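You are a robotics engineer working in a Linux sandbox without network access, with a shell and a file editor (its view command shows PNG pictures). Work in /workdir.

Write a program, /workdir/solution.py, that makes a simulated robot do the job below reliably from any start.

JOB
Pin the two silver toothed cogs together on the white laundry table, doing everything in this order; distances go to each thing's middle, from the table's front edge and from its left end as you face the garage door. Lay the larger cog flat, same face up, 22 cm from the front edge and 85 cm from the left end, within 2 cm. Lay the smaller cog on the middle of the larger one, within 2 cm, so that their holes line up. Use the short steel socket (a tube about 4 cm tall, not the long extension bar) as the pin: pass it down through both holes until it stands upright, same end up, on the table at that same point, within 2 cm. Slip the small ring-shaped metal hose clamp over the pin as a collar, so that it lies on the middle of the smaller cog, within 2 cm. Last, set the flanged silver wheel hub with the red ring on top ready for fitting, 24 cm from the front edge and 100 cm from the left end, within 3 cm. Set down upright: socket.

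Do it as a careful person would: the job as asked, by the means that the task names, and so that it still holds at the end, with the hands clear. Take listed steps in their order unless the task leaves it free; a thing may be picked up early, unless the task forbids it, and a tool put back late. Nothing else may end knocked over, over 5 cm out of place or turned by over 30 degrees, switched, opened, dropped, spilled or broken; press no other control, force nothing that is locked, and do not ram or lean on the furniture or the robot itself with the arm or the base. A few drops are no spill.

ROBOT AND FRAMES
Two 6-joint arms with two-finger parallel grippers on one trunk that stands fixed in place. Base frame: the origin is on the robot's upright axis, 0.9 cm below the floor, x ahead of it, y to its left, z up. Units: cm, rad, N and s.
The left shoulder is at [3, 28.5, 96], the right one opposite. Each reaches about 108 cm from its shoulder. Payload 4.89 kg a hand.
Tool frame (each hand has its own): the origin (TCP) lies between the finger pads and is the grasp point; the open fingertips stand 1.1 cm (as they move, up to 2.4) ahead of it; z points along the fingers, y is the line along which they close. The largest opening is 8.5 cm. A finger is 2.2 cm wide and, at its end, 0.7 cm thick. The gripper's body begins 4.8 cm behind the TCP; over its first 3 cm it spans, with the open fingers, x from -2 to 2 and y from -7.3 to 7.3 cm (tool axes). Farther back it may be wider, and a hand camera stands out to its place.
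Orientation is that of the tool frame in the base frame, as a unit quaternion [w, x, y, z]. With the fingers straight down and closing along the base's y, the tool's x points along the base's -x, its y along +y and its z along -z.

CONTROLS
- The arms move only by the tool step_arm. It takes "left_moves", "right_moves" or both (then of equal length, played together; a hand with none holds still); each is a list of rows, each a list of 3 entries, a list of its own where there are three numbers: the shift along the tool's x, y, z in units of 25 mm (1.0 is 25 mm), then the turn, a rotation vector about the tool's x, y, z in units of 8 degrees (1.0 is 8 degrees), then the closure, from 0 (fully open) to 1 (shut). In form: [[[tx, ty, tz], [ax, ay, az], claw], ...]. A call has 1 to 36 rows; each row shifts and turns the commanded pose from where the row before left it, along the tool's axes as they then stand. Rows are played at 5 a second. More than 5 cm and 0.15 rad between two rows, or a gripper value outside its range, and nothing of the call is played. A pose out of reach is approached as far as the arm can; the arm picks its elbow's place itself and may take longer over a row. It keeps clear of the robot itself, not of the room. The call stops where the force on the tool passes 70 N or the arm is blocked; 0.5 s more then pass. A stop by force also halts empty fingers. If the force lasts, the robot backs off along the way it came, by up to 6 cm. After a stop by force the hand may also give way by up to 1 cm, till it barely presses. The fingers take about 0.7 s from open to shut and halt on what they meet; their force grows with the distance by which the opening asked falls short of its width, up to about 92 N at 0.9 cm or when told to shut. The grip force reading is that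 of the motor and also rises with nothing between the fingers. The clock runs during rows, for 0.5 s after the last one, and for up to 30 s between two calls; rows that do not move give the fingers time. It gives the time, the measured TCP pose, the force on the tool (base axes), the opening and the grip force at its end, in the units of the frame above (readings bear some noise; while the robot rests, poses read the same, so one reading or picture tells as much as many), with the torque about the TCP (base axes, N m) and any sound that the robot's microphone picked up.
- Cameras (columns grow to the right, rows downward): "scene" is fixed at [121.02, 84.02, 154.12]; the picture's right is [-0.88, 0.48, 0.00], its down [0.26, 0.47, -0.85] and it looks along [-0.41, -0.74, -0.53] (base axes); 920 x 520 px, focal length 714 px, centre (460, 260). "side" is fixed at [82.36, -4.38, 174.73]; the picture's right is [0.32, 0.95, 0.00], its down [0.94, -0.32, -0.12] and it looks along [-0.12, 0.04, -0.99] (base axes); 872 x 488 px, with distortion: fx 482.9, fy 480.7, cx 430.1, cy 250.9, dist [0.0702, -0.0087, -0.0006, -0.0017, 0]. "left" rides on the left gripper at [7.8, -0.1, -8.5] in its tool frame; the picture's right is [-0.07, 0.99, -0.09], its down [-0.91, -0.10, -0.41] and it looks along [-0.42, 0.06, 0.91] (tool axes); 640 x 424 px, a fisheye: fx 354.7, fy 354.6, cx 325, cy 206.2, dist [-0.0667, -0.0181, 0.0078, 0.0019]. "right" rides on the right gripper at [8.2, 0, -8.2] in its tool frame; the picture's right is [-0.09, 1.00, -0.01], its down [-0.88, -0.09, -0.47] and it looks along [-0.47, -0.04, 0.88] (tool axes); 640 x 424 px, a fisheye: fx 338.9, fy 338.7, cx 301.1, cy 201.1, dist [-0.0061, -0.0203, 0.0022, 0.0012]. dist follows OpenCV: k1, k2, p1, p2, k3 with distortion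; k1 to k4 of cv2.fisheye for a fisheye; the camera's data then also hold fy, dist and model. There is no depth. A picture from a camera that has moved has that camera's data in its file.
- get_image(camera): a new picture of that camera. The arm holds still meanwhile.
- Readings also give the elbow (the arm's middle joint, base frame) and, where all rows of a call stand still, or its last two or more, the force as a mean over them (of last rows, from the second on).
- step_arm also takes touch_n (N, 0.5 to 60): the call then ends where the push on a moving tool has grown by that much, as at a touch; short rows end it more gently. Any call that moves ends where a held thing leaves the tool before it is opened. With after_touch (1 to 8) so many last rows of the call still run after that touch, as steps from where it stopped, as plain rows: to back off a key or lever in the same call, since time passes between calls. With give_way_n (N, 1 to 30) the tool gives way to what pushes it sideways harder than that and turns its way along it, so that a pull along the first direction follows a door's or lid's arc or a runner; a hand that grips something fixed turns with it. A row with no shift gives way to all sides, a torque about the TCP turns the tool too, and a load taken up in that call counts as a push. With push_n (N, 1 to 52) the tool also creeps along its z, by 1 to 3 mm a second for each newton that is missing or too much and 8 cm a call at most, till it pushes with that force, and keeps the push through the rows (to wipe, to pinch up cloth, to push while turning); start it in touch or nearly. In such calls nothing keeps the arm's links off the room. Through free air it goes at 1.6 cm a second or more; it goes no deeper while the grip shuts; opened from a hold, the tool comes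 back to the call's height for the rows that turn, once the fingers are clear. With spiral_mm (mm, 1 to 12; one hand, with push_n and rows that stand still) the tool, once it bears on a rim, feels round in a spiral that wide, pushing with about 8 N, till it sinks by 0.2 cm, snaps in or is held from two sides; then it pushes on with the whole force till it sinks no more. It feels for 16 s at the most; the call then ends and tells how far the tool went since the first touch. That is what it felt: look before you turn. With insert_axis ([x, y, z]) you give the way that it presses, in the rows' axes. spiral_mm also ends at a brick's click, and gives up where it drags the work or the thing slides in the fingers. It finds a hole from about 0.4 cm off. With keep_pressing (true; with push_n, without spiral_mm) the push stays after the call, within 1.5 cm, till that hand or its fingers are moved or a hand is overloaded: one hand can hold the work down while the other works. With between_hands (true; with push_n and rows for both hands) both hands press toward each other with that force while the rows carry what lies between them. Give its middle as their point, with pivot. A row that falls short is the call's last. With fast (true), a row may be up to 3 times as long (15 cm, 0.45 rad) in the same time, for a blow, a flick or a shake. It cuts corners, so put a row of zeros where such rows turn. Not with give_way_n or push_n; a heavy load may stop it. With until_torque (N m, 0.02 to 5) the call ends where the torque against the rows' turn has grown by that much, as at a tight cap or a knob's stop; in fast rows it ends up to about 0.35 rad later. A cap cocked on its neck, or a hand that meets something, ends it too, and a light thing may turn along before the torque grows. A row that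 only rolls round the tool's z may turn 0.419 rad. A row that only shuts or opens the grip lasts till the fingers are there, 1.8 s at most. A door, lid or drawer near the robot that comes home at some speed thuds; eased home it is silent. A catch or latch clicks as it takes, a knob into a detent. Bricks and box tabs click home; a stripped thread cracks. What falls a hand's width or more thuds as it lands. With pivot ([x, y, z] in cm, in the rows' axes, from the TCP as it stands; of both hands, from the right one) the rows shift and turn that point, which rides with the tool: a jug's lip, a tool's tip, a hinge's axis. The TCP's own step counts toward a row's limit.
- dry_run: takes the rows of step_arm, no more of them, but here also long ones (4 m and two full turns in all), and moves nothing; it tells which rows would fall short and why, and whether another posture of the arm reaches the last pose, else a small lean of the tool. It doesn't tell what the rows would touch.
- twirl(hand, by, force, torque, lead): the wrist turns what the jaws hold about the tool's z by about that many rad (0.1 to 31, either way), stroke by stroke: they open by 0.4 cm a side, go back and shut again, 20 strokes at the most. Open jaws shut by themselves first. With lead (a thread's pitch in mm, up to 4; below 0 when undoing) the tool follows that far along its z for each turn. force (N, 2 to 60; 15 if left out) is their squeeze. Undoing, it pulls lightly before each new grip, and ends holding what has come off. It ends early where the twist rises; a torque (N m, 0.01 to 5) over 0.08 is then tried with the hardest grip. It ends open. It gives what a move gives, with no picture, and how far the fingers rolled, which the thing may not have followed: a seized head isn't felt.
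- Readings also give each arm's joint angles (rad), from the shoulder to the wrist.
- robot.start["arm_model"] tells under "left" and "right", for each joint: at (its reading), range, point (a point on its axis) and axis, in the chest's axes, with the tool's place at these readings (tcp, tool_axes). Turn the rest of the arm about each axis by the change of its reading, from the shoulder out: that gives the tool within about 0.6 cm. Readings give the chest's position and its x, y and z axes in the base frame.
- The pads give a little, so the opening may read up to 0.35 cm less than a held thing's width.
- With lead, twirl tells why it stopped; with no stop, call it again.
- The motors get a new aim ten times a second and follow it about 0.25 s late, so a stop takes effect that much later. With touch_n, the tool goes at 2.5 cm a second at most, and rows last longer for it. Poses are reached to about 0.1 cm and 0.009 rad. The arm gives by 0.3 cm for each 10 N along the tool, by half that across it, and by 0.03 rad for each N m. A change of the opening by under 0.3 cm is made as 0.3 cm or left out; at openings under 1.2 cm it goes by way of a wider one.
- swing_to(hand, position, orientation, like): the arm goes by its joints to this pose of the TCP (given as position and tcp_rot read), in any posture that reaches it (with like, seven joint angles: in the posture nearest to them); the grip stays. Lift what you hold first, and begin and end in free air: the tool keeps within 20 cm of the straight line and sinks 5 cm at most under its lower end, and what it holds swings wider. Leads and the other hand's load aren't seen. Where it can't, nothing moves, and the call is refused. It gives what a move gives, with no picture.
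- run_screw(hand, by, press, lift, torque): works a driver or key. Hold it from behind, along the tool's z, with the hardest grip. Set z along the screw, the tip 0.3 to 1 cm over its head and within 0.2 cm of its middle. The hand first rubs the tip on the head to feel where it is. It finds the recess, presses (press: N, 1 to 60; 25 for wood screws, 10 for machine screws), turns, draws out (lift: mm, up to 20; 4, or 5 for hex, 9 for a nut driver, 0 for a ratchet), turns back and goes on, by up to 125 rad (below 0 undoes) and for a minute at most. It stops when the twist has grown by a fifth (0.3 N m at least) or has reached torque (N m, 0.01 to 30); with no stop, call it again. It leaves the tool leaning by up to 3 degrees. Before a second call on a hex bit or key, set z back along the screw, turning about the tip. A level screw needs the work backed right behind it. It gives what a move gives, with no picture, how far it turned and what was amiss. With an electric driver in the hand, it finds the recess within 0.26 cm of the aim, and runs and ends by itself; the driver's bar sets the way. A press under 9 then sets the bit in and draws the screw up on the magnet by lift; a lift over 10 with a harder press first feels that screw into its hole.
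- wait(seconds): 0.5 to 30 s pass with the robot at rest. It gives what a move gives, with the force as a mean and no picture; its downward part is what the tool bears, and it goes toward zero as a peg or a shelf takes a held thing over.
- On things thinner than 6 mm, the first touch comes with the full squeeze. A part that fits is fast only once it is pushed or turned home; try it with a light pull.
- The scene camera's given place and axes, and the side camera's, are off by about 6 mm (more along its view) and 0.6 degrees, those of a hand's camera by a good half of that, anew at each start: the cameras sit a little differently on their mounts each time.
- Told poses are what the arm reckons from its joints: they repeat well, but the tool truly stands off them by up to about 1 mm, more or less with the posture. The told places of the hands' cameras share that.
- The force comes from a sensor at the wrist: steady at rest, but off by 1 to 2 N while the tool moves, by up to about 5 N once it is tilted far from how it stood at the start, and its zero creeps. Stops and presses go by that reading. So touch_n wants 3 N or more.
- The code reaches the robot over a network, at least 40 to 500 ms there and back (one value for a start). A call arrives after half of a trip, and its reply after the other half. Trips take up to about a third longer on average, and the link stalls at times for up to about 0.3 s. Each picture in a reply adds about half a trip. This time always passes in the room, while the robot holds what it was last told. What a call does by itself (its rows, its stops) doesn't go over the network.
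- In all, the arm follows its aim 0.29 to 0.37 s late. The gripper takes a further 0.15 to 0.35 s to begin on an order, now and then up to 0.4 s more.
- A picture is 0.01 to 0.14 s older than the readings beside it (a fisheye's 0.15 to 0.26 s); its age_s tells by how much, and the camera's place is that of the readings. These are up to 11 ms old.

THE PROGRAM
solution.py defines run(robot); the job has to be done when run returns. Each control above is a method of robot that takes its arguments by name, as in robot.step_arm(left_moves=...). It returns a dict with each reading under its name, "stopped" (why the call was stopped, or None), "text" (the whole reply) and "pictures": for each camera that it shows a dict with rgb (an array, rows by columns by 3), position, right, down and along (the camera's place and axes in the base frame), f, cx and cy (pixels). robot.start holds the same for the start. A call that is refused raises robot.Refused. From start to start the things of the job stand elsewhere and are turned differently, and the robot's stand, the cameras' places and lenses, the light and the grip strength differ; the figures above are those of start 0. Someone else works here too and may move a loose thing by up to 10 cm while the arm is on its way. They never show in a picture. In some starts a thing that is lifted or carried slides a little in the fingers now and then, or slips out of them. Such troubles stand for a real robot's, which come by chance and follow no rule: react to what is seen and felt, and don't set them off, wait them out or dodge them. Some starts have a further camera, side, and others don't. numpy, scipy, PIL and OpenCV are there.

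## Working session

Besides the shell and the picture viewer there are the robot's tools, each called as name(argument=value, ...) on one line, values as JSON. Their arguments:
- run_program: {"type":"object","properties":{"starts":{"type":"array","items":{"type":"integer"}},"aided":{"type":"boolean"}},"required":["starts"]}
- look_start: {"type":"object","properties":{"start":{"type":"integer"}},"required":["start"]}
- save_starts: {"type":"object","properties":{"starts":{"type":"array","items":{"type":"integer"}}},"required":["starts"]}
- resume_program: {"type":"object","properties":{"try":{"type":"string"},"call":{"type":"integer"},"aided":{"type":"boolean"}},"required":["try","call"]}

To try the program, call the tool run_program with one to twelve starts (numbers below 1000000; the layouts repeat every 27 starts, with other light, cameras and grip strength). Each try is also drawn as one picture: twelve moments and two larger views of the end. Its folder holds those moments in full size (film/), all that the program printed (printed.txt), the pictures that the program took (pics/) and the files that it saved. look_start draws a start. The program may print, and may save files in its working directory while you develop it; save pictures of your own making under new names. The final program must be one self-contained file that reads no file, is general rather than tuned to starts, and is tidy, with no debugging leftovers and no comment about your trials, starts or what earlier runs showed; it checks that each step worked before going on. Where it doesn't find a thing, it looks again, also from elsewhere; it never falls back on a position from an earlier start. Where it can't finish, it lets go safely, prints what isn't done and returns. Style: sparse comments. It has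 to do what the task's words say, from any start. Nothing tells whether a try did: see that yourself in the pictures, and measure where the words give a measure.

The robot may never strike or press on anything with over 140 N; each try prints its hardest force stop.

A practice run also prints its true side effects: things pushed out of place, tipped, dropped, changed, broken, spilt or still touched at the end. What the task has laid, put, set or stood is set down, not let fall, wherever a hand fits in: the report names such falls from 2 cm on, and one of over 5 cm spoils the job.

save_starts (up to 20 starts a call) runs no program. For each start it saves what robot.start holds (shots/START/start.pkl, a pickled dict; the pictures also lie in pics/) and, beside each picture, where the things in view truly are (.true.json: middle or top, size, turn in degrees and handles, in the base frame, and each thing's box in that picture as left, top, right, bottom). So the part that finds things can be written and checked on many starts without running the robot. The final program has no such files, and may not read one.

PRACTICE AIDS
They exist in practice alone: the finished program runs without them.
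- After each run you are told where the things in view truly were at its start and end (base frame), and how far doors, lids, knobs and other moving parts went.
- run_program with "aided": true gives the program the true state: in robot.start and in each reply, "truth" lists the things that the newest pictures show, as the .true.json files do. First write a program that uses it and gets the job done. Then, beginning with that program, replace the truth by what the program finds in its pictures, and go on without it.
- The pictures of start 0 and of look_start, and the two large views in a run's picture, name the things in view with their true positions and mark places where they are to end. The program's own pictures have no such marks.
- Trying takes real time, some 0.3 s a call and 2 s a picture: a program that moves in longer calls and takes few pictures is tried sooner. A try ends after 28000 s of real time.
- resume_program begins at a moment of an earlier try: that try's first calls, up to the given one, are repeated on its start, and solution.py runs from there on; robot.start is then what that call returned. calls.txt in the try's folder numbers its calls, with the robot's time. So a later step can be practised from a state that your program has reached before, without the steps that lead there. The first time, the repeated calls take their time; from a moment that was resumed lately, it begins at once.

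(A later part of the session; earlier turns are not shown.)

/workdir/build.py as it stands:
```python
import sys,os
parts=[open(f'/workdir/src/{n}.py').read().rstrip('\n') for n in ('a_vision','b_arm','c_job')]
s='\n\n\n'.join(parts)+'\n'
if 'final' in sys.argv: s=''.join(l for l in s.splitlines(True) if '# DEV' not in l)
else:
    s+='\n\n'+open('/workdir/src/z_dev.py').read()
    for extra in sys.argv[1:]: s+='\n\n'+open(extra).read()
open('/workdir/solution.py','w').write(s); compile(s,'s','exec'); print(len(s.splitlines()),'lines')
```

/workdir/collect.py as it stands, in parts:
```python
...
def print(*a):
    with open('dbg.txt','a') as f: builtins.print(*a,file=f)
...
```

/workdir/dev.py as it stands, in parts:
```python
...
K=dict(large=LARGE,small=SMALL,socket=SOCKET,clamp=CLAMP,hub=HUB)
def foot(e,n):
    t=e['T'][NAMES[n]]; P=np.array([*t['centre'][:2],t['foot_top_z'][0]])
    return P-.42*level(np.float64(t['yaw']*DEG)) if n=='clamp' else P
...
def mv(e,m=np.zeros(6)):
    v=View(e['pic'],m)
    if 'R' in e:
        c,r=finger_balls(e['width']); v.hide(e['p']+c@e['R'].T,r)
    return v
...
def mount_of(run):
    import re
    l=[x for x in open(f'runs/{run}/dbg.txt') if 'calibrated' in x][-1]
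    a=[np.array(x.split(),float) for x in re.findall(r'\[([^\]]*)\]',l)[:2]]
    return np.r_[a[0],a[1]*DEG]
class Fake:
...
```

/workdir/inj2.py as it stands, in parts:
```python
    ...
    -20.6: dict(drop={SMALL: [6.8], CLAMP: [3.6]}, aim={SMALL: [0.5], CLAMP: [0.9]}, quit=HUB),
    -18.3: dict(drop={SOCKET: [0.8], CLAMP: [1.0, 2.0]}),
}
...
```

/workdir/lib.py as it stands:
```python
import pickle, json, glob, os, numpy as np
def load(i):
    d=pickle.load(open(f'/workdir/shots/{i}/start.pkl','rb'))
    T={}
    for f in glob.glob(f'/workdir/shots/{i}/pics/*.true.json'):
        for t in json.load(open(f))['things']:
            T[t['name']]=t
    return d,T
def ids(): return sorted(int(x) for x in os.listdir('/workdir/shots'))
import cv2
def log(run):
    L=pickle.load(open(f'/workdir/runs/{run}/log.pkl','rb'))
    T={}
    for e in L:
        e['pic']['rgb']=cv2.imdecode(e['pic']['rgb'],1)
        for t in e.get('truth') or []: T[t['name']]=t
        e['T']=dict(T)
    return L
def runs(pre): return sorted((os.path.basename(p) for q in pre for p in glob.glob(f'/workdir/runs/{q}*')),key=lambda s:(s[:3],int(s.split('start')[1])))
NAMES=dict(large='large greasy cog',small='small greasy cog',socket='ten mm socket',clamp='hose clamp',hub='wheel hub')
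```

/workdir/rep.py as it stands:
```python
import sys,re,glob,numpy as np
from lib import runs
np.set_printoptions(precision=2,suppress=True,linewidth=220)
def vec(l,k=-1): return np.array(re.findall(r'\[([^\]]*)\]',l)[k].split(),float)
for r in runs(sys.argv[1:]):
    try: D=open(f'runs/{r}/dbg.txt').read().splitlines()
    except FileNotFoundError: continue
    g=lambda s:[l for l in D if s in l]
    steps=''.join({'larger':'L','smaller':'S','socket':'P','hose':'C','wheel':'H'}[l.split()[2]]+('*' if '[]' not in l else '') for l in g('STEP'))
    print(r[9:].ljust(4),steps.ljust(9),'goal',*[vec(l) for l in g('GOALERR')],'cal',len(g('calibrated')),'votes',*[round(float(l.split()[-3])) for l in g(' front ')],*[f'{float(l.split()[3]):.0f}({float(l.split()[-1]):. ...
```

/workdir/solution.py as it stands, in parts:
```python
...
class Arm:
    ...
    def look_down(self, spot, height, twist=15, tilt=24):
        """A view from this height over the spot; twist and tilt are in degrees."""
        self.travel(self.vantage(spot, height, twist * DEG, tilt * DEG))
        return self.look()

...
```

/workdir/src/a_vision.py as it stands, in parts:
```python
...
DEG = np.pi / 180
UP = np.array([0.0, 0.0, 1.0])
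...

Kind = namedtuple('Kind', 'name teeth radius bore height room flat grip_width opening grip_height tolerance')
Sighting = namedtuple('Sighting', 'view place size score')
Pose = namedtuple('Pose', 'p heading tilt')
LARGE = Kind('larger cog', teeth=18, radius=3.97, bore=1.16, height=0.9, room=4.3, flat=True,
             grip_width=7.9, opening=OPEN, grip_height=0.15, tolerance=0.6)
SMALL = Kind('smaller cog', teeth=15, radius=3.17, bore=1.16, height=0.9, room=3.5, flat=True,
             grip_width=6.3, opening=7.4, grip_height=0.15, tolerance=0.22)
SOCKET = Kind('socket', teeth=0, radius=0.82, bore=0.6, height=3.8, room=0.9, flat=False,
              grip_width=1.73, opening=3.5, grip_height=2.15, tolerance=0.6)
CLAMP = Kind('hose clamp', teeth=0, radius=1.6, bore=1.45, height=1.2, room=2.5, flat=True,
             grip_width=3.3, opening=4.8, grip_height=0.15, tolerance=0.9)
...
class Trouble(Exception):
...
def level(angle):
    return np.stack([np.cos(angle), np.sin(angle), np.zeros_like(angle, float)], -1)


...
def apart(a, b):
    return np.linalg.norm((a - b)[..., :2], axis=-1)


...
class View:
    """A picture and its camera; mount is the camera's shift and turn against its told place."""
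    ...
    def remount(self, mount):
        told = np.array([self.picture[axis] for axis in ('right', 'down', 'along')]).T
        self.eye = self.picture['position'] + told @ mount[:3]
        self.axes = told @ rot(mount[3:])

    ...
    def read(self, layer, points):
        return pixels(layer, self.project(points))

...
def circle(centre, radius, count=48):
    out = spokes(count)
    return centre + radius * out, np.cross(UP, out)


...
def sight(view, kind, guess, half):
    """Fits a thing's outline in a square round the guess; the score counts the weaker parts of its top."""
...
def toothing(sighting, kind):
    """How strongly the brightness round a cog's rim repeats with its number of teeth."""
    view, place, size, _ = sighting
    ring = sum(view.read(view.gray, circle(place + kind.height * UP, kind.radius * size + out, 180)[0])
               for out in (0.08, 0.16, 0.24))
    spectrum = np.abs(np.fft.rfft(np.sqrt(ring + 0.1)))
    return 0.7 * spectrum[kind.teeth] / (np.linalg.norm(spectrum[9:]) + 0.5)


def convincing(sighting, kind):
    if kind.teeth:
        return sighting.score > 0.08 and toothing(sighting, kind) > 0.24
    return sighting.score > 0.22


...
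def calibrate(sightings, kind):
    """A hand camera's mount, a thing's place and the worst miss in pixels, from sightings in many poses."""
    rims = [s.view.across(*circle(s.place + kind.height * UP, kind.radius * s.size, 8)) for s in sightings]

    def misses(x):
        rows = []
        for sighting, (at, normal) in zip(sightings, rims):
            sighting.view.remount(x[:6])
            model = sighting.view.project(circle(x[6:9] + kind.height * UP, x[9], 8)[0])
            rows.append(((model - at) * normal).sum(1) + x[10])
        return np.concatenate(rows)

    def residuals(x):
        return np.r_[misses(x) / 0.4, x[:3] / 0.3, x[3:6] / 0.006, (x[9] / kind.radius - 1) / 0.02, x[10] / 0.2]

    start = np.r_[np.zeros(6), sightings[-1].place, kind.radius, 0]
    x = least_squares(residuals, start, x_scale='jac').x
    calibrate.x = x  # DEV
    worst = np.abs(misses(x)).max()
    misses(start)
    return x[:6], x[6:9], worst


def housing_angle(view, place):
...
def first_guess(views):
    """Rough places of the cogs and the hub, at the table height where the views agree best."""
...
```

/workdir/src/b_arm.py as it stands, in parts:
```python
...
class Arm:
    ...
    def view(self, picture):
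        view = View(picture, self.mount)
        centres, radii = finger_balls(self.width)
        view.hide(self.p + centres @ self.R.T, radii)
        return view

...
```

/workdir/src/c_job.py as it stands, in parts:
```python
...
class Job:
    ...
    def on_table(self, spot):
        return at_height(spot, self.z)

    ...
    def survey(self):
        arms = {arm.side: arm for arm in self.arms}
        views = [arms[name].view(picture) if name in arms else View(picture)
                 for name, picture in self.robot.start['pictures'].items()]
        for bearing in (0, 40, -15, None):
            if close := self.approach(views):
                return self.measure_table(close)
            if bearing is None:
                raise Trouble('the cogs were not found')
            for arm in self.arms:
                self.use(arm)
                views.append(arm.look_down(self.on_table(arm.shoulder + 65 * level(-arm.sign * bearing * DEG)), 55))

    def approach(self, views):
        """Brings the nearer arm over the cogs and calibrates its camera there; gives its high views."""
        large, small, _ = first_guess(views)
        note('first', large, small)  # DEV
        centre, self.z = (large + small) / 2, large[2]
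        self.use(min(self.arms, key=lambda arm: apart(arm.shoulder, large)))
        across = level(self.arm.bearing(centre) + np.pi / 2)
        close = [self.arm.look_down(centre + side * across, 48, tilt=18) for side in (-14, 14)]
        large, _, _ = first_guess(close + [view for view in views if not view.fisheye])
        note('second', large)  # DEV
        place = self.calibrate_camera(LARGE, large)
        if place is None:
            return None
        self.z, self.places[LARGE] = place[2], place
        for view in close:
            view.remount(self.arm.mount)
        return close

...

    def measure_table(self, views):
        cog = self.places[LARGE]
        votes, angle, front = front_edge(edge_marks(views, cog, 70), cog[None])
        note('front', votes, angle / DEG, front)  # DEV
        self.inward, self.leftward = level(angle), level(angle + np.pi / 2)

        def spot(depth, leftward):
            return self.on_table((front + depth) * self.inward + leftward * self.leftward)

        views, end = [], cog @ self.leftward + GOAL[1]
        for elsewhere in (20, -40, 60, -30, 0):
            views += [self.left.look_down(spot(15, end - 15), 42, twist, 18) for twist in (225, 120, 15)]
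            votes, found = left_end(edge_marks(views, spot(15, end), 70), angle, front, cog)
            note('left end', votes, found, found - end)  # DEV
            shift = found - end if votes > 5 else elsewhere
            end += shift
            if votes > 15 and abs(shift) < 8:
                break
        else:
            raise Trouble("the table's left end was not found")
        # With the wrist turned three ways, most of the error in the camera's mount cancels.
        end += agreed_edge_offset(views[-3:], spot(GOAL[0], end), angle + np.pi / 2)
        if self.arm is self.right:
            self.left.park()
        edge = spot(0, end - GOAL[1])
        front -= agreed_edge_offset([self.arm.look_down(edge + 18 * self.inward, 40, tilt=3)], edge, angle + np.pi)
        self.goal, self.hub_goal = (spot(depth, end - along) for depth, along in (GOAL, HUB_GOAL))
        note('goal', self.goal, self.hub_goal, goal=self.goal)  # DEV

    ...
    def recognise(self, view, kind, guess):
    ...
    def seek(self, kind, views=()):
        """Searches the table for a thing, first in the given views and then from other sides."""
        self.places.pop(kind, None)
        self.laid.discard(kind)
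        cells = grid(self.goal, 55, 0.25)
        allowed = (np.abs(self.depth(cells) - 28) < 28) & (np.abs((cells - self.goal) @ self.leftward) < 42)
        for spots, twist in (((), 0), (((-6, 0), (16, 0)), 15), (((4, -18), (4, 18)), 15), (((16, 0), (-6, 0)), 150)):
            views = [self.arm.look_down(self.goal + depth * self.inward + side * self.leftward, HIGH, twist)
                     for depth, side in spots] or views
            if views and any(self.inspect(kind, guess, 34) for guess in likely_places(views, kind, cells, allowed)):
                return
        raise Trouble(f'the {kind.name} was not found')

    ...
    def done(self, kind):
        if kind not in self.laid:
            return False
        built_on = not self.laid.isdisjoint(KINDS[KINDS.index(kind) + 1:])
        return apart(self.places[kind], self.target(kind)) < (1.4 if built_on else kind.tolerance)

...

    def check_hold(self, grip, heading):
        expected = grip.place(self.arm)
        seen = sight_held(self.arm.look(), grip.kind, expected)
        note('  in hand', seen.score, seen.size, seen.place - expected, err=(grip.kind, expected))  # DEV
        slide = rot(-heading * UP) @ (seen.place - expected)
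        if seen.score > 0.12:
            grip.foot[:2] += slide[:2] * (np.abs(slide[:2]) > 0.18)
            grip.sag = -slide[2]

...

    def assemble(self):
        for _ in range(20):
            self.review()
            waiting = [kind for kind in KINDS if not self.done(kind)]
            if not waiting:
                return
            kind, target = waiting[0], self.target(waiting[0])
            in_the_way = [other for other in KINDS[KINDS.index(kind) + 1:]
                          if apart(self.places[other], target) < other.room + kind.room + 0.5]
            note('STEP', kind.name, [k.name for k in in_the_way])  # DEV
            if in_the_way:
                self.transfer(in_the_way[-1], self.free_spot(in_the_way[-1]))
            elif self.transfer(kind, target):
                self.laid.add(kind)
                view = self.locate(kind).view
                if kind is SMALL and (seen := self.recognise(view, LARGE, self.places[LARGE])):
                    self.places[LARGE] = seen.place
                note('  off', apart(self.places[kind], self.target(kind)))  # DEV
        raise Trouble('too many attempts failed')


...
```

View /workdir/pics/m.png

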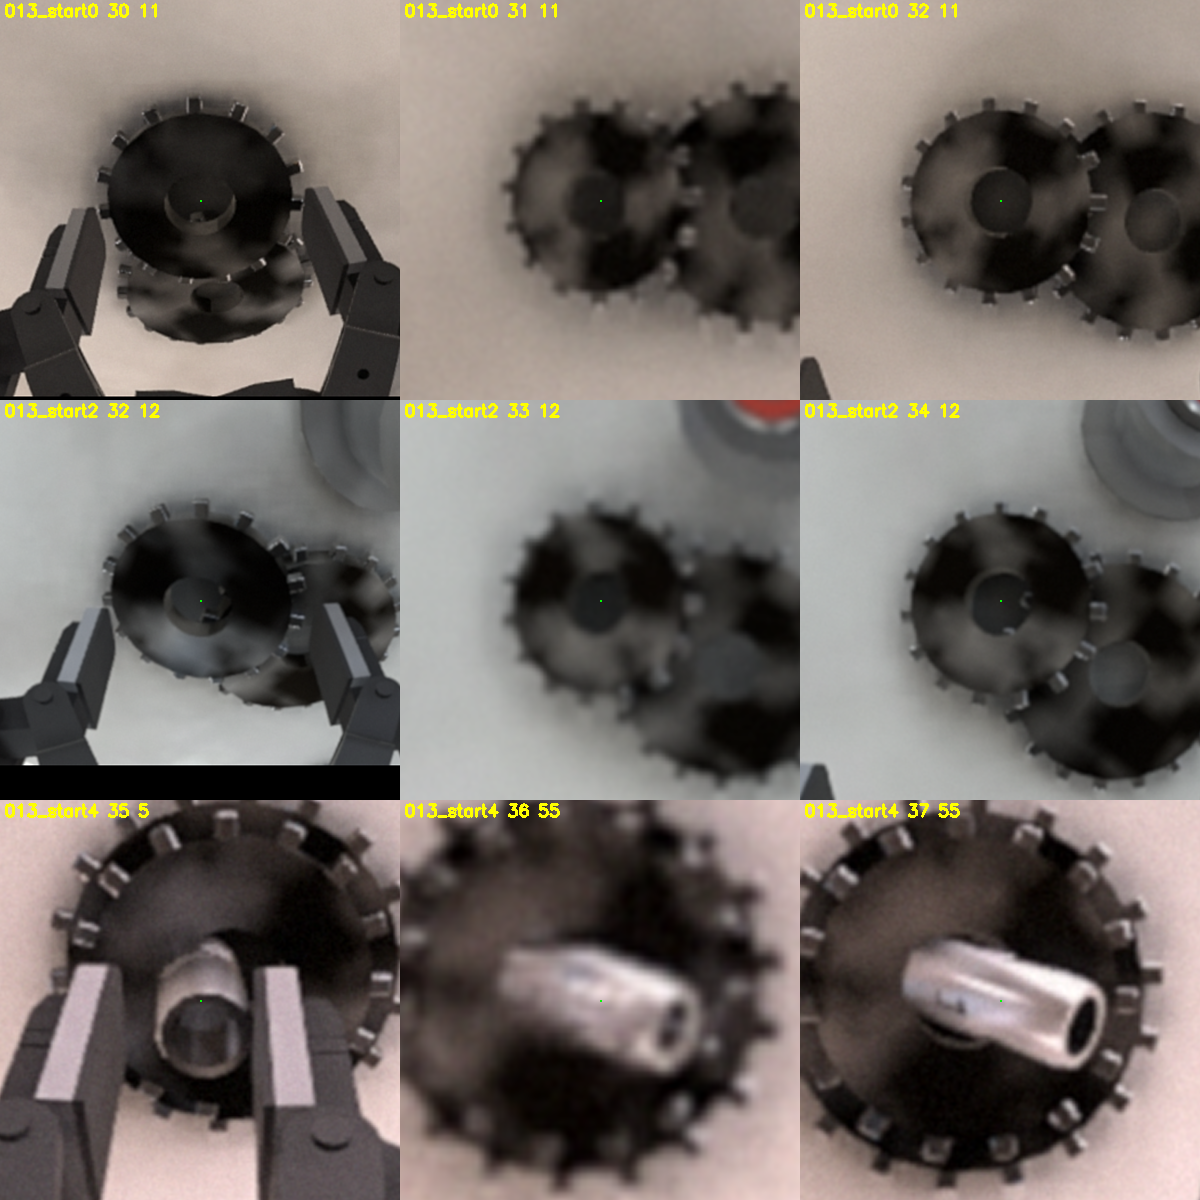

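```bash
cd /workdir && cat > t_t1.py <<'E'
from dev import *
import re
D=[]
for run in runs(['009','010','011','012','013']):
    L=log(run); txt=open(f'runs/{run}/dbg.txt').read(); m=mount_of(run)
    ks=sorted({int(k) for k in re.findall(r'/(\d+)   seen',txt)}|{6})
    for k in ks:
        e=L[k]; v=mv(e,m)
        if not all(NAMES[n] in e['T'] for n in NAMES): continue
        stacked=apart(foot(e,'large'),foot(e,'small'))<7.3
        pinned=apart(foot(e,'socket'),foot(e,'small'))<2
        for at in NAMES:
            P=foot(e,at)
            if at=='small' and e['T'][NAMES[at]]['tilt']>3: P[2]=foot(e,'large')[2]
            if apart(P,v.eye)>6 or pinned and at!='hub': continue
            for n in ('large','small'):
                if stacked and at in('large','small') and at!=n and apart(foot(e,'large'),foot(e,'small'))<3.8: continue
                s=sight(v,K[n],P,0.6 if at==n else 1.5)
                ring=[v.read(v.gray, circle(s.place + .9 * UP, K[n].radius * s.size + out, 180)[0]) for out in (0.08, 0.16, 0.24)]
                D.append(dict(run=run,k=k,at=at,n=n,score=s.score,size=s.size,ring=np.array(ring),stacked=stacked,old=toothing(s,K[n]),h=v.eye[2]-P[2]))
pickle.dump(D,open('tooth.pkl','wb')); print(len(D))
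E
time python3 t_t1.py; cat > t_t2.py <<'E'
from dev import *
D=pickle.load(open('tooth.pkl','rb'))
def old(d): return d['old']
def a(d):
    t=K[d['n']].teeth; r=np.sqrt(d['ring'].sum(0)+.1)
    dev=np.abs(r-ndimage.median_filter(r,2*180//t+1,mode='wrap'))
    s=np.abs(np.fft.rfft(dev)); return .7*s[t]/(np.linalg.norm(s[9:])+.5)
def b(d):
    t=K[d['n']].teeth; r=np.sqrt(d['ring'].sum(0)+.1)
    dev=np.abs(r-ndimage.median_filter(r,180//t+1,mode='wrap'))
    s=np.abs(np.fft.rfft(np.tanh(dev/.1))); return .7*s[t]/(np.linalg.norm(s[9:])+5)
def c(d):
    t=K[d['n']].teeth; r=np.sqrt(d['ring'].sum(0)+.1)
    r=r-ndimage.gaussian_filter1d(r,4,mode='wrap')
    w=ndimage.gaussian_filter1d(r*np.exp(2j*np.pi*t*np.arange(180)/180),8,mode='wrap')
    return .7*np.sqrt(2*abs((w*w).mean())/((r*r).mean()+1e-4))
for f in (old,a,b,c):
    print(f.__name__)
    for name,sel in (('free',lambda d:d['at']==d['n'] and not d['stacked']),('stack',lambda d:d['at']==d['n'] and d['stacked'] and d['run'][:3]!='013'),('lean',lambda d:d['at']==d['n'] and d['stacked'] and d['run'][:3]=='013'),('false',lambda d:d['at']!=d['n'] and d['score']>.04)):
        x=np.sort([f(d) for d in D if sel(d)]); print('  ',name,len(x),x[-8:] if name=='false' else x[:8])
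print(np.sort([d['score'] for d in D if d['at']!=d['n']])[-8:],np.sort([d['score'] for d in D if d['at']==d['n']])[:12])
E
python3 t_t2.py
```

```text
1240
old
   free 272 [0.46 0.47 0.48 0.48 0.48 0.48 0.48 0.48]
   stack 82 [0.41 0.41 0.42 0.43 0.44 0.44 0.44 0.46]
   lean 30 [0.08 0.1  0.12 0.13 0.14 0.15 0.17 0.17]
   false 707 [0.21 0.21 0.21 0.22 0.23 0.25 0.27 0.28]
a
   free 272 [0.38 0.39 0.41 0.41 0.42 0.42 0.43 0.43]
   stack 82 [0.   0.03 0.03 0.06 0.07 0.08 0.09 0.09]
   lean 30 [0.03 0.06 0.07 0.09 0.09 0.09 0.1  0.1 ]
   false 707 [0.37 0.37 0.37 0.37 0.37 0.38 0.38 0.38]
b
   free 272 [0.27 0.29 0.29 0.29 0.29 0.3  0.3  0.3 ]
   stack 82 [0.01 0.03 0.04 0.04 0.05 0.06 0.06 0.06]
   lean 30 [0.01 0.02 0.02 0.04 0.05 0.07 0.11 0.13]
   false 707 [0.31 0.31 0.31 0.31 0.31 0.32 0.32 0.32]
c
   free 272 [0.45 0.47 0.47 0.47 0.47 0.47 0.47 0.48]
   stack 82 [0.32 0.32 0.32 0.33 0.34 0.34 0.35 0.39]
   lean 30 [0.29 0.36 0.39 0.42 0.45 0.46 0.46 0.47]
   false 707 [0.35 0.35 0.35 0.35 0.35 0.38 0.4  0.45]
[0.46 0.46 0.46 0.46 0.49 0.5  0.51 0.63] [0.17 0.18 0.18 0.18 0.2  0.21 0.21 0.22 0.22 0.23 0.23 0.23]
real	0m52.639s
user	0m52.289s
sys	0m0.428s
```

```bash
cd /workdir && python3 - <<'E'
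s=open('t_t2.py').read()
s=s.replace("for f in (old,a,b,c):",'''def d(d):
    t=K[d['n']].teeth; r=np.sqrt(d['ring'].sum(0)+.1)
    s=np.abs(np.fft.rfft([np.roll(r,k)[:120] for k in range(0,180,15)]))
    return np.max(.7*s[:,t*2//3]/(np.linalg.norm(s[:,6:],axis=1)+.35))
for f in (old,d):''')
s+='''
for x in D:
    if x['at']!=x['n'] and x['score']>.04 and d(x)>.28 or x['at']==x['n'] and d(x)<.42: print(x['run'],x['k'],x['n'],'at',x['at'],round(x['score'],2),round(d(x),2),round(x['size'],2),round(x['h']))
'''
open('t_t2.py','w').write(s)
E
python3 t_t2.py
```

```text
old
   free 272 [0.46 0.47 0.48 0.48 0.48 0.48 0.48 0.48]
   stack 82 [0.41 0.41 0.42 0.43 0.44 0.44 0.44 0.46]
   lean 30 [0.08 0.1  0.12 0.13 0.14 0.15 0.17 0.17]
   false 707 [0.21 0.21 0.21 0.22 0.23 0.25 0.27 0.28]
d
   free 272 [0.5  0.51 0.51 0.51 0.51 0.52 0.52 0.52]
   stack 82 [0.48 0.49 0.5  0.5  0.5  0.5  0.5  0.51]
   lean 30 [0.3  0.31 0.51 0.52 0.53 0.53 0.53 0.54]
   false 707 [0.29 0.29 0.3  0.3  0.31 0.31 0.32 0.34]
[0.46 0.46 0.46 0.46 0.49 0.5  0.51 0.63] [0.17 0.18 0.18 0.18 0.2  0.21 0.21 0.22 0.22 0.23 0.23 0.23]
009_start1 55 small at hub 0.29 0.31 1.06 21
009_start9 51 small at hub 0.24 0.3 1.04 21
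010_start29 45 large at hub 0.37 0.31 0.93 21
010_start31 21 small at socket 0.05 0.29 1.01 33
011_start9 57 small at hub 0.36 0.32 1.04 21
011_start28 49 large at hub 0.28 0.28 0.92 21
012_start10 55 small at hub 0.09 0.34 1.0 21
012_start10 58 small at hub 0.35 0.29 1.07 21
012_start24 54 small at hub 0.16 0.3 1.01 21
013_start3 38 large at large 0.22 0.31 0.98 21
013_start3 40 large at large 0.25 0.3 0.98 21
```

```bash
cd /workdir && python3 - <<'E'
p='src/a_vision.py'; s=open(p).read()
s=s.replace('''"""How strongly the brightness round a cog's rim repeats with its number of teeth."""''','''"""How strongly the brightness repeats with a cog's teeth, along the best two thirds of its rim."""''')
s=s.replace('''    spectrum = np.abs(np.fft.rfft(np.sqrt(ring + 0.1)))
    return 0.7 * spectrum[kind.teeth] / (np.linalg.norm(spectrum[9:]) + 0.5)
''','''    spectra = np.abs(np.fft.rfft([np.roll(np.sqrt(ring + 0.1), k)[:120] for k in range(0, 180, 15)]))
    return np.max(spectra[:, kind.teeth * 2 // 3] / (np.linalg.norm(spectra[:, 6:], axis=1) + 0.35))
''')
s=s.replace("toothing(sighting, kind) > 0.24","toothing(sighting, kind) > 0.53")
open(p,'w').write(s)
p='src/c_job.py'; s=open(p).read()
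s=s.replace('''                if kind is SMALL and (seen := self.recognise(view, LARGE, self.places[LARGE])):
                    self.places[LARGE] = seen.place
''','''                if kind is SMALL and (below := sight(view, LARGE, self.places[LARGE], 0.6)).score > 0.12:
                    self.places[LARGE] = below.place
''')
open(p,'w').write(s)
s=open('inj2.py').read()
s=s.replace("-18.3: dict(drop={SOCKET: [0.8], CLAMP: [1.0, 2.0]}),","-18.3: dict(drop={SMALL: [1.8], CLAMP: [1.0, 2.0]}),")
open('inj2.py','w').write(s)
E
python3 build.py inj2.py
```

```text
1061 lines
```

run_program(starts=[0,2,4], aided=true)

```text
start 0: the program ran to its end; ended at 550 s after 232 calls; force stops 0; side effects: hose clamp tipped; picture: runs/014_start0/film.png
truly, at the start (base frame, cm): large greasy cog middle [74.7, -8.8, 77.3], turned -34.0 degrees; laundry table top [99.4, -7.5, 76.9], turned -87.0 degrees; small greasy cog middle [75.0, 6.8, 77.3], turned -65.0 degrees; ten mm socket middle [95.5, -0.3, 78.8], turned -26.0 degrees; hose clamp middle [83.5, 11.9, 77.5], turned -156.0 degrees; wheel hub middle [100.4, -11.8, 79.5], turned -88.0 degrees; face cloth middle [77.1, 31.4, 77.2], its own corners [[90.3, 15.5, 77.2], [93.0, 43.5, 77.2], [64.7, 46.7, 77.2], [62.1, 18.6, 77.2]], 100% lying open
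truly, at the end (base frame, cm): large greasy cog middle [84.6, -8.8, 77.3], turned -37.0 degrees; laundry table top [99.4, -7.5, 76.9], turned -87.0 degrees; small greasy cog middle [84.6, -8.8, 78.2], turned -79.0 degrees; ten mm socket middle [84.6, -8.8, 78.8], turned -42.0 degrees; hose clamp middle [84.4, -9.1, 79.3], turned -112.0 degrees; wheel hub middle [87.5, -23.6, 79.5], turned -93.0 degrees; hub bearing middle [87.5, -23.6, 82.6], slid to 0.0 (shut 0.0, open 1.1); pet bowl middle [72.0, 61.9, 79.6], turned 105.0 degrees
truly, parts that move: hub bearing slides from 0 (shut) to 11 (open) mm: 0 at the start, 0 to 0 on the way, 0 at the end; kitchen scale tare button slides from 0 (shut) to 2 (open) mm: -0 at the start, -0 to -0 on the way, -0 at the end; clothespin jaw turns from 0 (shut) to 15 (open) degrees: -0 at the start, -0 to -0 on the way, -0 at the end; clothespin jaw turns from 0 (shut) to 15 (open) degrees: -0 at the start, -0 to -0 on the way, -0 at the end; clothespin jaw turns from 0 (shut) to 15 (open) degrees: -0 at the start, -0 to -0 on the way, -0 at the end

start 2: the program ran to its end; ended at 562 s after 279 calls; force stops 0; side effects: hose clamp tipped; picture: runs/014_start2/film.png
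truly, at the start (base frame, cm): large greasy cog middle [73.3, -15.6, 76.3], turned -89.0 degrees; laundry table top [94.3, -19.4, 75.9], turned -92.0 degrees; small greasy cog middle [77.9, -5.8, 76.3], turned 18.0 degrees; ten mm socket middle [89.2, -4.7, 77.8], turned -109.0 degrees; hose clamp middle [70.7, -30.4, 76.5], turned 126.0 degrees; wheel hub middle [88.5, -15.7, 78.5], turned -94.0 degrees; face cloth middle [75.7, 21.4, 76.2], its own corners [[87.4, 4.4, 76.2], [92.6, 32.0, 76.2], [64.8, 37.8, 76.2], [59.6, 10.1, 76.2]], 100% lying open; pet bowl middle [72.3, 49.5, 78.6], turned 119.0 degrees; hub bearing middle [88.5, -15.7, 81.6], slid to 0.0 (shut 0.0, open 1.1)
truly, at the end (base frame, cm): large greasy cog middle [79.4, -19.0, 76.3], turned -93.0 degrees; laundry table top [94.3, -19.4, 75.9], turned -92.0 degrees; small greasy cog middle [79.4, -18.5, 77.2], turned 36.0 degrees; ten mm socket middle [79.5, -18.7, 77.8], turned -114.0 degrees; hose clamp middle [78.6, -19.8, 79.2], turned 162.0 degrees; wheel hub middle [88.5, -15.7, 78.5], turned -94.0 degrees; hub bearing middle [88.5, -15.7, 81.6], slid to 0.0 (shut 0.0, open 1.1); socket extension middle [101.0, 5.7, 76.5], turned 85.0 degrees
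truly, parts that move: hub bearing slides from 0 (shut) to 11 (open) mm: 0 at the start, 0 to 0 on the way, 0 at the end; kitchen scale tare button slides from 0 (shut) to 2 (open) mm: -0 at the start, -0 to -0 on the way, -0 at the end; clothespin jaw turns from 0 (shut) to 15 (open) degrees: -0 at the start, -0 to -0 on the way, -0 at the end; clothespin jaw turns from 0 (shut) to 15 (open) degrees: -0 at the start, -0 to -0 on the way, -0 at the end; clothespin jaw turns from 0 (shut) to 15 (open) degrees: -0 at the start, -0 to -0 on the way, -0 at the end
Stopped, as the socket was not found. Not in place: smaller cog, socket, hose clamp, wheel hub.

start 4: the program ran to its end; ended at 399 s after 162 calls; force stops 0; side effects: hose clamp tipped; picture: runs/014_start4/film.png
truly, at the start (base frame, cm): large greasy cog middle [65.3, -25.9, 75.7], turned -114.0 degrees; laundry table top [96.4, -18.3, 75.3], turned -90.0 degrees; small greasy cog middle [70.2, -6.5, 75.7], turned -97.0 degrees; ten mm socket middle [76.9, -6.2, 77.2], turned 179.0 degrees; hose clamp middle [76.1, -35.2, 75.9], turned 126.0 degrees; wheel hub middle [100.4, -22.1, 77.9], turned -172.0 degrees; face cloth middle [76.3, 21.8, 75.6], its own corners [[88.6, 5.2, 75.6], [92.8, 33.1, 75.6], [64.8, 37.8, 75.6], [60.6, 9.9, 75.6]], 100% lying open
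truly, at the end (base frame, cm): large greasy cog middle [81.4, -18.4, 75.7], turned -111.0 degrees; laundry table top [96.4, -18.3, 75.3], turned -90.0 degrees; small greasy cog middle [81.4, -18.3, 76.6], turned -109.0 degrees; ten mm socket middle [81.4, -18.4, 77.2], turned 170.0 degrees; hose clamp middle [79.7, -19.3, 78.7], turned 127.0 degrees; wheel hub middle [100.4, -22.1, 77.9], turned -172.0 degrees; dish towel middle [78.8, -78.4, 75.8], its own corners [[87.4, -58.7, 75.6], [87.1, -58.9, 76.2], [84.0, -98.6, 76.2], [84.4, -98.7, 75.6]], 55% lying open
truly, parts that move: hub bearing slides from 0 (shut) to 11 (open) mm: 0 at the start, 0 to 0 on the way, 0 at the end; kitchen scale tare button slides from 0 (shut) to 2 (open) mm: -0 at the start, -0 to -0 on the way, -0 at the end; clothespin jaw turns from 0 (shut) to 15 (open) degrees: -0 at the start, -0 to -0 on the way, -0 at the end; clothespin jaw turns from 0 (shut) to 15 (open) degrees: -0 at the start, -0 to -0 on the way, -0 at the end; clothespin jaw turns from 0 (shut) to 15 (open) degrees: -0 at the start, -0 to -0 on the way, -0 at the end; clothespin jaw turns from 0 (shut) to 15 (open) degrees: -0 at the start, -0 to -0 on the way, -0 at the end
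Stopped, as the hose clamp was not found. Not in place: hose clamp, wheel hub.
```

```bash
cd /workdir && python3 rep.py 014; for r in runs/014*; do echo $r; grep -E "DROPPED|MISAIMED|BLIND|STEP|lowered" $r/dbg.txt | sed "s/'name'.*'size'//" | cut -c1-130; done
```

```text
0    LSSSPPCCCH goal [ 0.08 -0.46 -0.03] cal 1 votes 61 24(-0) likely 6 low 5 off 0.03 0.1 0.02 0.08 0.13 slid | 232/72 END 549.8
2    LSSSPPC   goal [ 0.07 -0.17 -0.01] cal 1 votes 68 30(-4) likely 9 low 28 off 0.05 0.06 0.39 slid | 279/76 END 562.3
4    LSSPC     goal [ 0.07 -0.15  0.  ] cal 1 votes 74 44(6) likely 8 low 3 off 0.04 0.15 0.02 slid | 162/61 END 398.8
runs/014_start0
40/22 STEP larger cog []
51/25   lowered [0. 0. 0.] 0.01 ERR [ 0.02 -0.1  -0.02] tilt 0
57/27 STEP smaller cog []
70/30 DROPPED 5.5 {: [6.4, 6.4, 0.9], 'yaw': -79.0, 'tilt': 10, 'foot_top_z': [76.7, 79.1]}
75/31 STEP smaller cog []
88/34 DROPPED 3.0 {: [6.4, 6.4, 0.9], 'yaw': -77.0, 'tilt': 0, 'foot_top_z': [77.8, 78.7]}
95/36 STEP smaller cog []
107/39   lowered [0. 0. 0.] 0.0 ERR [-0.   -0.08 -0.03] tilt 0
114/41 STEP socket []
126/44 DROPPED 2.2 {: [1.8, 1.7, 3.8], 'yaw': -42.0, 'tilt': 0, 'foot_top_z': [78.7, 82.5]}
131/45 STEP socket []
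142/48   lowered [0. 0. 0.] 0.04 ERR [ 0.04 -0.07  0.01] tilt 0
149/50 STEP hose clamp []
163/53 DROPPED 4.6 {: [4.1, 3.3, 1.2], 'yaw': 178.0, 'tilt': 180, 'foot_top_z': [76.9, 78.1]}
173/56 STEP hose clamp []
186/59 DROPPED 2.8 {: [4.1, 3.3, 1.2], 'yaw': -112.0, 'tilt': 180, 'foot_top_z': [76.9, 78.1]}
195/62 STEP hose clamp []
207/65   lowered [0. 0. 0.] 0.0 ERR [ 0.07 -0.05 -0.03] tilt 180
214/67 STEP wheel hub []
225/70   lowered [0. 0. 0.] 0.05 ERR [-0.05 -0.07  0.02] tilt 0
runs/014_start2
0/3 BLIND
46/24 STEP larger cog []
57/27   lowered [0. 0. 0.] 0.0 ERR [-0.04 -0.01 -0.01] tilt 0
63/29 STEP smaller cog []
77/34 STEP smaller cog []
90/37 DROPPED 4.4 {: [6.4, 6.4, 0.9], 'yaw': 10.0, 'tilt': 13, 'foot_top_z': [75.7, 78.4]}
95/38 STEP smaller cog []
107/41   lowered [0. 0. 0.] -0.06 ERR [ 0.16 -0.05  0.13] tilt 12
114/43 STEP socket []
124/46 MISAIMED
125/46   lowered [0. 0. 0.] 1.77 ERR [-0.04 -0.03 -0.04] tilt 0
127/46   lowered [0. 0. 0.] 1.79 ERR [ 0.04  0.01 -0.02] tilt 0
130/46   lowered [0.2 0.  0. ] 1.81 ERR [ 0.02 -0.05 -0.  ] tilt 0
133/46   lowered [0.1  0.17 0.  ] 1.78 ERR [ 0.01 -0.01 -0.03] tilt 0
136/46   lowered [-0.1   0.17  0.  ] 1.79 ERR [-0.02 -0.06 -0.02] tilt 0
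139/46   lowered [-0.2  0.   0. ] 1.8 ERR [ 0.07 -0.01 -0.01] tilt 0
142/46   lowered [-0.1  -0.17  0.  ] 1.79 ERR [-0.02 -0.02 -0.02] tilt 0
145/46   lowered [ 0.1  -0.17  0.  ] 1.79 ERR [-0.03 -0.05 -0.02] tilt 0
148/46   lowered [0.4 0.  0. ] 1.79 ERR [ 0.01  0.01 -0.02] tilt 0
151/46   lowered [0.32 0.24 0.  ] 1.79 ERR [ 0.01 -0.02 -0.02] tilt 0
154/46   lowered [0.12 0.38 0.  ] 1.78 ERR [ 0.   -0.03 -0.03] tilt 0
157/46   lowered [-0.12  0.38  0.  ] 1.78 ERR [ 0.03  0.   -0.03] tilt 0
160/46   lowered [-0.32  0.24  0.  ] 1.77 ERR [ 0.06 -0.01 -0.04] tilt 0
163/46   lowered [-0.4  0.   0. ] 1.78 ERR [-0.03 -0.03 -0.03] tilt 0
166/46   lowered [-0.32 -0.24  0.  ] 1.78 ERR [-0.    0.02 -0.03] tilt 0
169/46   lowered [-0.12 -0.38  0.  ] 1.79 ERR [-0.01 -0.05 -0.02] tilt 0
172/46   lowered [ 0.12 -0.38  0.  ] 1.81 ERR [ 0.05 -0.02 -0.  ] tilt 0
175/46   lowered [ 0.32 -0.24  0.  ] 1.79 ERR [-0.04  0.03 -0.02] tilt 1
183/47 STEP socket []
193/50 MISAIMED
194/50   lowered [0. 0. 0.] 0.89 ERR [-0.04  0.01 -0.02] tilt 0
196/50   lowered [0. 0. 0.] 0.9 ERR [ 0.05 -0.   -0.01] tilt 0
199/50   lowered [0.2 0.  0. ] 0.89 ERR [ 0.03 -0.04 -0.02] tilt 0
202/50   lowered [0.1  0.17 0.  ] 0.88 ERR [ 0.02 -0.03 -0.03] tilt 0
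205/50   lowered [-0.1   0.17  0.  ] 0.92 ERR [ 0.   -0.01  0.01] tilt 0
208/50   lowered [-0.2  0.   0. ] 0.9 ERR [-0.01  0.08 -0.01] tilt 0
211/50   lowered [-0.1  -0.17  0.  ] 0.88 ERR [ 0.02  0.04 -0.03] tilt 0
214/50   lowered [ 0.1  -0.17  0.  ] -0.01 ERR [ 0.    0.05 -0.02] tilt 0
223/53 STEP hose clamp []
236/56 DROPPED 1.6 {: [4.1, 3.3, 1.2], 'yaw': 162.0, 'tilt': 45, 'foot_top_z': [77.2, 81.3]}
runs/014_start4
40/22 STEP larger cog []
51/25   lowered [0. 0. 0.] 0.03 ERR [ 0.01 -0.05  0.03] tilt 0
57/27 STEP smaller cog []
70/30 DROPPED 1.8 {: [6.4, 6.4, 0.9], 'yaw': -108.0, 'tilt': 0, 'foot_top_z': [76.2, 77.1]}
75/31 STEP smaller cog []
87/34   lowered [0. 0. 0.] -0.01 ERR [-0.05 -0.08 -0.01] tilt 0
94/36 STEP socket []
105/39   lowered [0. 0. 0.] -0.02 ERR [-0.01 -0.03 -0.02] tilt 0
112/41 STEP hose clamp []
125/44 DROPPED 1.0 {: [4.1, 3.3, 1.2], 'yaw': 127.0, 'tilt': 90, 'foot_top_z': [76.4, 81.0]}
```

```bash
cd /workdir && ls runs/014_start0 runs/014_start0/film | tr '\n' ' '; ls runs/014_start0/pics | tail -4; du -sh runs; df -h . | tail -1; python3 build.py final; awk 'length>120' solution.py; python3 -m pyflakes solution.py 2>&1 | head
```

```text
runs/014_start0: calls.txt dbg.txt film film.png log.pkl pics printed.txt solution.py  runs/014_start0/film: 00_0s.png 01_34s.png 02_55s.png 03_84s.png 04_114s.png 05_150s.png 06_180s.png 07_237s.png 08_303s.png 09_386s.png 10_458s.png 11_550s.png 270_right.json
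270_right.png
272_right.json
272_right.png
2.9G	runs
/dev/vda        252G  4.5G   77G   6% /
958 lines
python3.13: No module named pyflakes
```

```bash
cd /workdir && cat > t_s.py <<'E'
from dev import *
import re,collections,sys
S=collections.defaultdict(list)
for run in runs(sys.argv[1:]):
    laid=set(); cur=None
    for l in open(f'runs/{run}/dbg.txt'):
        if 'STEP' in l: cur=l.split()[2]
        if 'lowered' in l: laid.add(cur)
        if 'ERR' not in l: 
            m=re.search(r' cal \[.*\] \S+ (\S+)',l)
            if m: S['cal'+('0' if '/6 ' in l else '')].append((float(m[1]),run))
            continue
        err=np.array(re.findall(r'ERR \[([^\]]*)\]',l)[0].split(),float); ok=np.hypot(*err[:2])<.5
        m=re.search(r'seen (\w+)[a-z ]* (\S+) (\S+) (\S+) (\S+) ERR',l)
        if m: S['seen '+m[1]+(' laid' if m[1] in laid and ok else '')+('' if ok else ' FALSE')].append((float(m[4]),run))
        m=re.search(r'(hover|in hand) (\S+)',l)
        if m: S[m[1]+' '+cur+('' if ok else ' FALSE')].append((float(m[2]),run))
for k in sorted(S):
    x=sorted(S[k],reverse='FALSE' in k); print(k.ljust(22),len(x),*[f'{a}({r[1:3]}:{r[9:]})' for a,r in x[:5]],'med',x[len(x)//2][0])
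E
python3 t_s.py 009 010 011 012
```

```text
cal                    334 0.0(10:24) 0.0(11:24) 0.0(12:24) 0.01(10:25) 0.02(09:9) med 0.39
cal0                   42 0.25(09:6) 0.25(11:41) 0.28(10:23) 0.3(10:29) 0.3(11:23) med 0.36
hover hose             41 0.28(09:15) 0.28(10:32) 0.29(10:27) 0.31(11:39) 0.32(09:16) med 0.39
hover hose FALSE       2 -0.0(11:22) -0.0(09:22) med -0.0
hover larger           41 0.3(10:29) 0.33(11:38) 0.34(09:19) 0.34(11:28) 0.35(10:31) med 0.41
hover larger FALSE     2 0.01(11:23) -0.0(11:40) med -0.0
hover smaller          42 0.32(09:1) 0.34(10:27) 0.36(09:16) 0.36(10:29) 0.36(11:39) med 0.42
hover smaller FALSE    1 0.01(10:43) med 0.01
hover socket           45 0.38(11:22) 0.39(09:14) 0.39(11:38) 0.39(12:0) 0.41(09:1) med 0.42
hover wheel            40 0.71(10:35) 0.71(11:41) 0.73(10:29) 0.73(10:34) 0.74(09:15) med 0.83
in hand hose           41 0.17(11:41) 0.19(11:38) 0.22(10:26) 0.24(09:15) 0.24(09:19) med 0.29
in hand larger         41 0.25(09:6) 0.31(09:18) 0.31(09:20) 0.31(10:26) 0.31(11:33) med 0.38
in hand smaller        41 0.32(12:0) 0.33(11:37) 0.35(09:14) 0.35(10:29) 0.36(12:10) med 0.43
in hand socket         44 0.16(09:21) 0.17(11:23) 0.18(09:6) 0.18(12:21) 0.19(12:0) med 0.25
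in hand wheel          40 0.62(09:6) 0.63(10:29) 0.68(09:15) 0.69(11:41) 0.7(10:35) med 0.82
seen hose              100 0.29(10:32) 0.3(09:19) 0.31(10:29) 0.31(11:39) 0.32(10:27) med 0.41
seen hose FALSE        79 0.19(10:23) 0.18(09:1) 0.18(09:1) 0.17(09:1) 0.17(09:1) med 0.09
seen hose laid         41 0.36(09:15) 0.39(11:38) 0.39(11:41) 0.39(12:0) 0.41(09:16) med 0.45
seen larger            46 0.28(11:23) 0.29(09:6) 0.29(11:41) 0.32(09:16) 0.32(11:23) med 0.42
seen larger FALSE      4 0.02(11:40) 0.01(11:40) -0.01(11:23) -0.01(11:23) med -0.01
seen larger laid       82 0.31(09:6) 0.31(10:29) 0.31(11:23) 0.31(11:41) 0.33(09:15) med 0.43
seen smaller           91 0.27(12:5) 0.28(09:17) 0.28(11:17) 0.29(09:20) 0.3(11:41) med 0.41
seen smaller FALSE     20 0.29(10:32) 0.29(10:32) 0.23(11:22) 0.23(11:22) 0.19(12:5) med 0.1
seen smaller laid      47 0.15(12:21) 0.21(10:29) 0.21(11:39) 0.21(12:5) 0.22(10:29) med 0.27
seen socket            86 0.33(09:22) 0.34(11:33) 0.35(11:38) 0.36(10:26) 0.38(10:29) med 0.5
seen socket FALSE      13 0.11(10:23) 0.09(10:23) 0.08(10:23) 0.08(10:23) 0.06(10:23) med 0.03
seen socket laid       50 0.28(09:14) 0.3(10:30) 0.31(10:26) 0.33(10:31) 0.33(10:32) med 0.47
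seen wheel             82 0.77(11:37) 0.78(10:30) 0.79(10:34) 0.79(11:37) 0.8(09:14) med 0.86
seen wheel laid        40 0.87(09:1) 0.87(10:30) 0.87(10:34) 0.88(09:15) 0.88(09:18) med 0.89
```

```bash
cd /workdir && python3 - <<'E'
p='src/a_vision.py'; s=open(p).read()
s=s.replace("    return sighting.score > 0.22\n","    return sighting.score > (0.17 if kind is SOCKET else 0.22)\n")
open(p,'w').write(s)
p='src/c_job.py'; s=open(p).read()
s=s.replace("        self.places.pop(kind, None)\n","")
open(p,'w').write(s)
E
cat > t_fg.py <<'E'
from dev import *
for i in ids():
    d,T=load(i); job=Job(Fake(i)); arms={a.side:a for a in job.arms}; out=[]
    for skip in ((),('side',)):
        views=[arms[n].view(p) if n in arms else View(p) for n,p in d['pictures'].items() if n not in skip]
        g=first_guess(views)
        out.append(np.array([apart(q,foot(dict(T=T),n)) for q,n in zip(g,('large','small','hub'))]).round())
    if np.max(np.array(out)[:,:2])>4: print(i,list(d['pictures']),*out)
print(sum('side' in load(i)[0]['pictures'] for i in ids()),len(ids()))
E
time python3 t_fg.py
```

```text
Still running in the background as job /tmp/bash_jobs.1000/557a0da7d928 (pid 4973).
```

```bash
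cat /tmp/bash_jobs.1000/557a0da7d928/stdout /tmp/bash_jobs.1000/557a0da7d928/stderr
```

```text
40 40

real	9m49.780s
user	9m31.973s
sys	1m0.610s
```

```bash
cd /workdir && python3 - <<'E'
p='src/c_job.py'; s=open(p).read()
a=s.index("        for bearing in (0, 40, -15, None):"); b=s.index("    def approach")
s=s[:a]+'''        bearings = [0, 40 * DEG, -15 * DEG]
        while not (close := self.approach(views)):
            if not bearings:
                raise Trouble('the cogs were not found')
            bearing = bearings.pop(0)
            for arm in self.arms:
                self.use(arm)
                views.append(arm.look_down(self.on_table(arm.shoulder + 65 * level(-arm.sign * bearing)), 55))
        self.measure_table(close)

'''+s[b:]
s=s.replace('''    def measure_table(self, views):
''','''    def measure_table(self, views):
        """Finds the table's front edge and left end, and from them the two goals."""
''')
s=s.replace('''    def check_hold(self, grip, heading):
''','''    def check_hold(self, grip, heading):
        """Corrects the grip for what the thing has slid in the fingers."""
''')
s=s.replace('''    def assemble(self):
''','''    def assemble(self):
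        """Does the first step that is not done, first clearing its place, until all are seen to be done."""
''')
open(p,'w').write(s)
p='src/a_vision.py'; s=open(p).read()
s=s.replace("\nKind = namedtuple(","\n# A kind's room is the radius that it takes up with its teeth, flange or screw.\nKind = namedtuple(")
s=s.replace('''    worst = np.abs(misses(x)).max()
    misses(start)
    return x[:6], x[6:9], worst
''','''    worst = np.abs(misses(x)).max()
    for sighting in sightings:
        sighting.view.remount(np.zeros(6))
    return x[:6], x[6:9], worst
''')
open(p,'w').write(s)
E
python3 build.py final; awk 'length>120' solution.py; grep -n "note(\|DEV\|pickle\|open(" solution.py; python3 - <<'E'
import ast,collections
t=ast.parse(open('/workdir/solution.py').read())
defs=[n.name for n in ast.walk(t) if isinstance(n,(ast.FunctionDef,ast.ClassDef))]+[x.id for n in t.body if isinstance(n,ast.Assign) for g in n.targets for x in ast.walk(g) if isinstance(x,ast.Name)]
use=collections.Counter([n.id for n in ast.walk(t) if isinstance(n,ast.Name) and isinstance(n.ctx,ast.Load)]+[n.attr for n in ast.walk(t) if isinstance(n,ast.Attribute) and isinstance(n.ctx,ast.Load)])
print('unused',[d for d in defs if not use[d] and d!='__init__'])
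E
cp solution.py final_v1.py
```

```text
963 lines
unused ['run']
```

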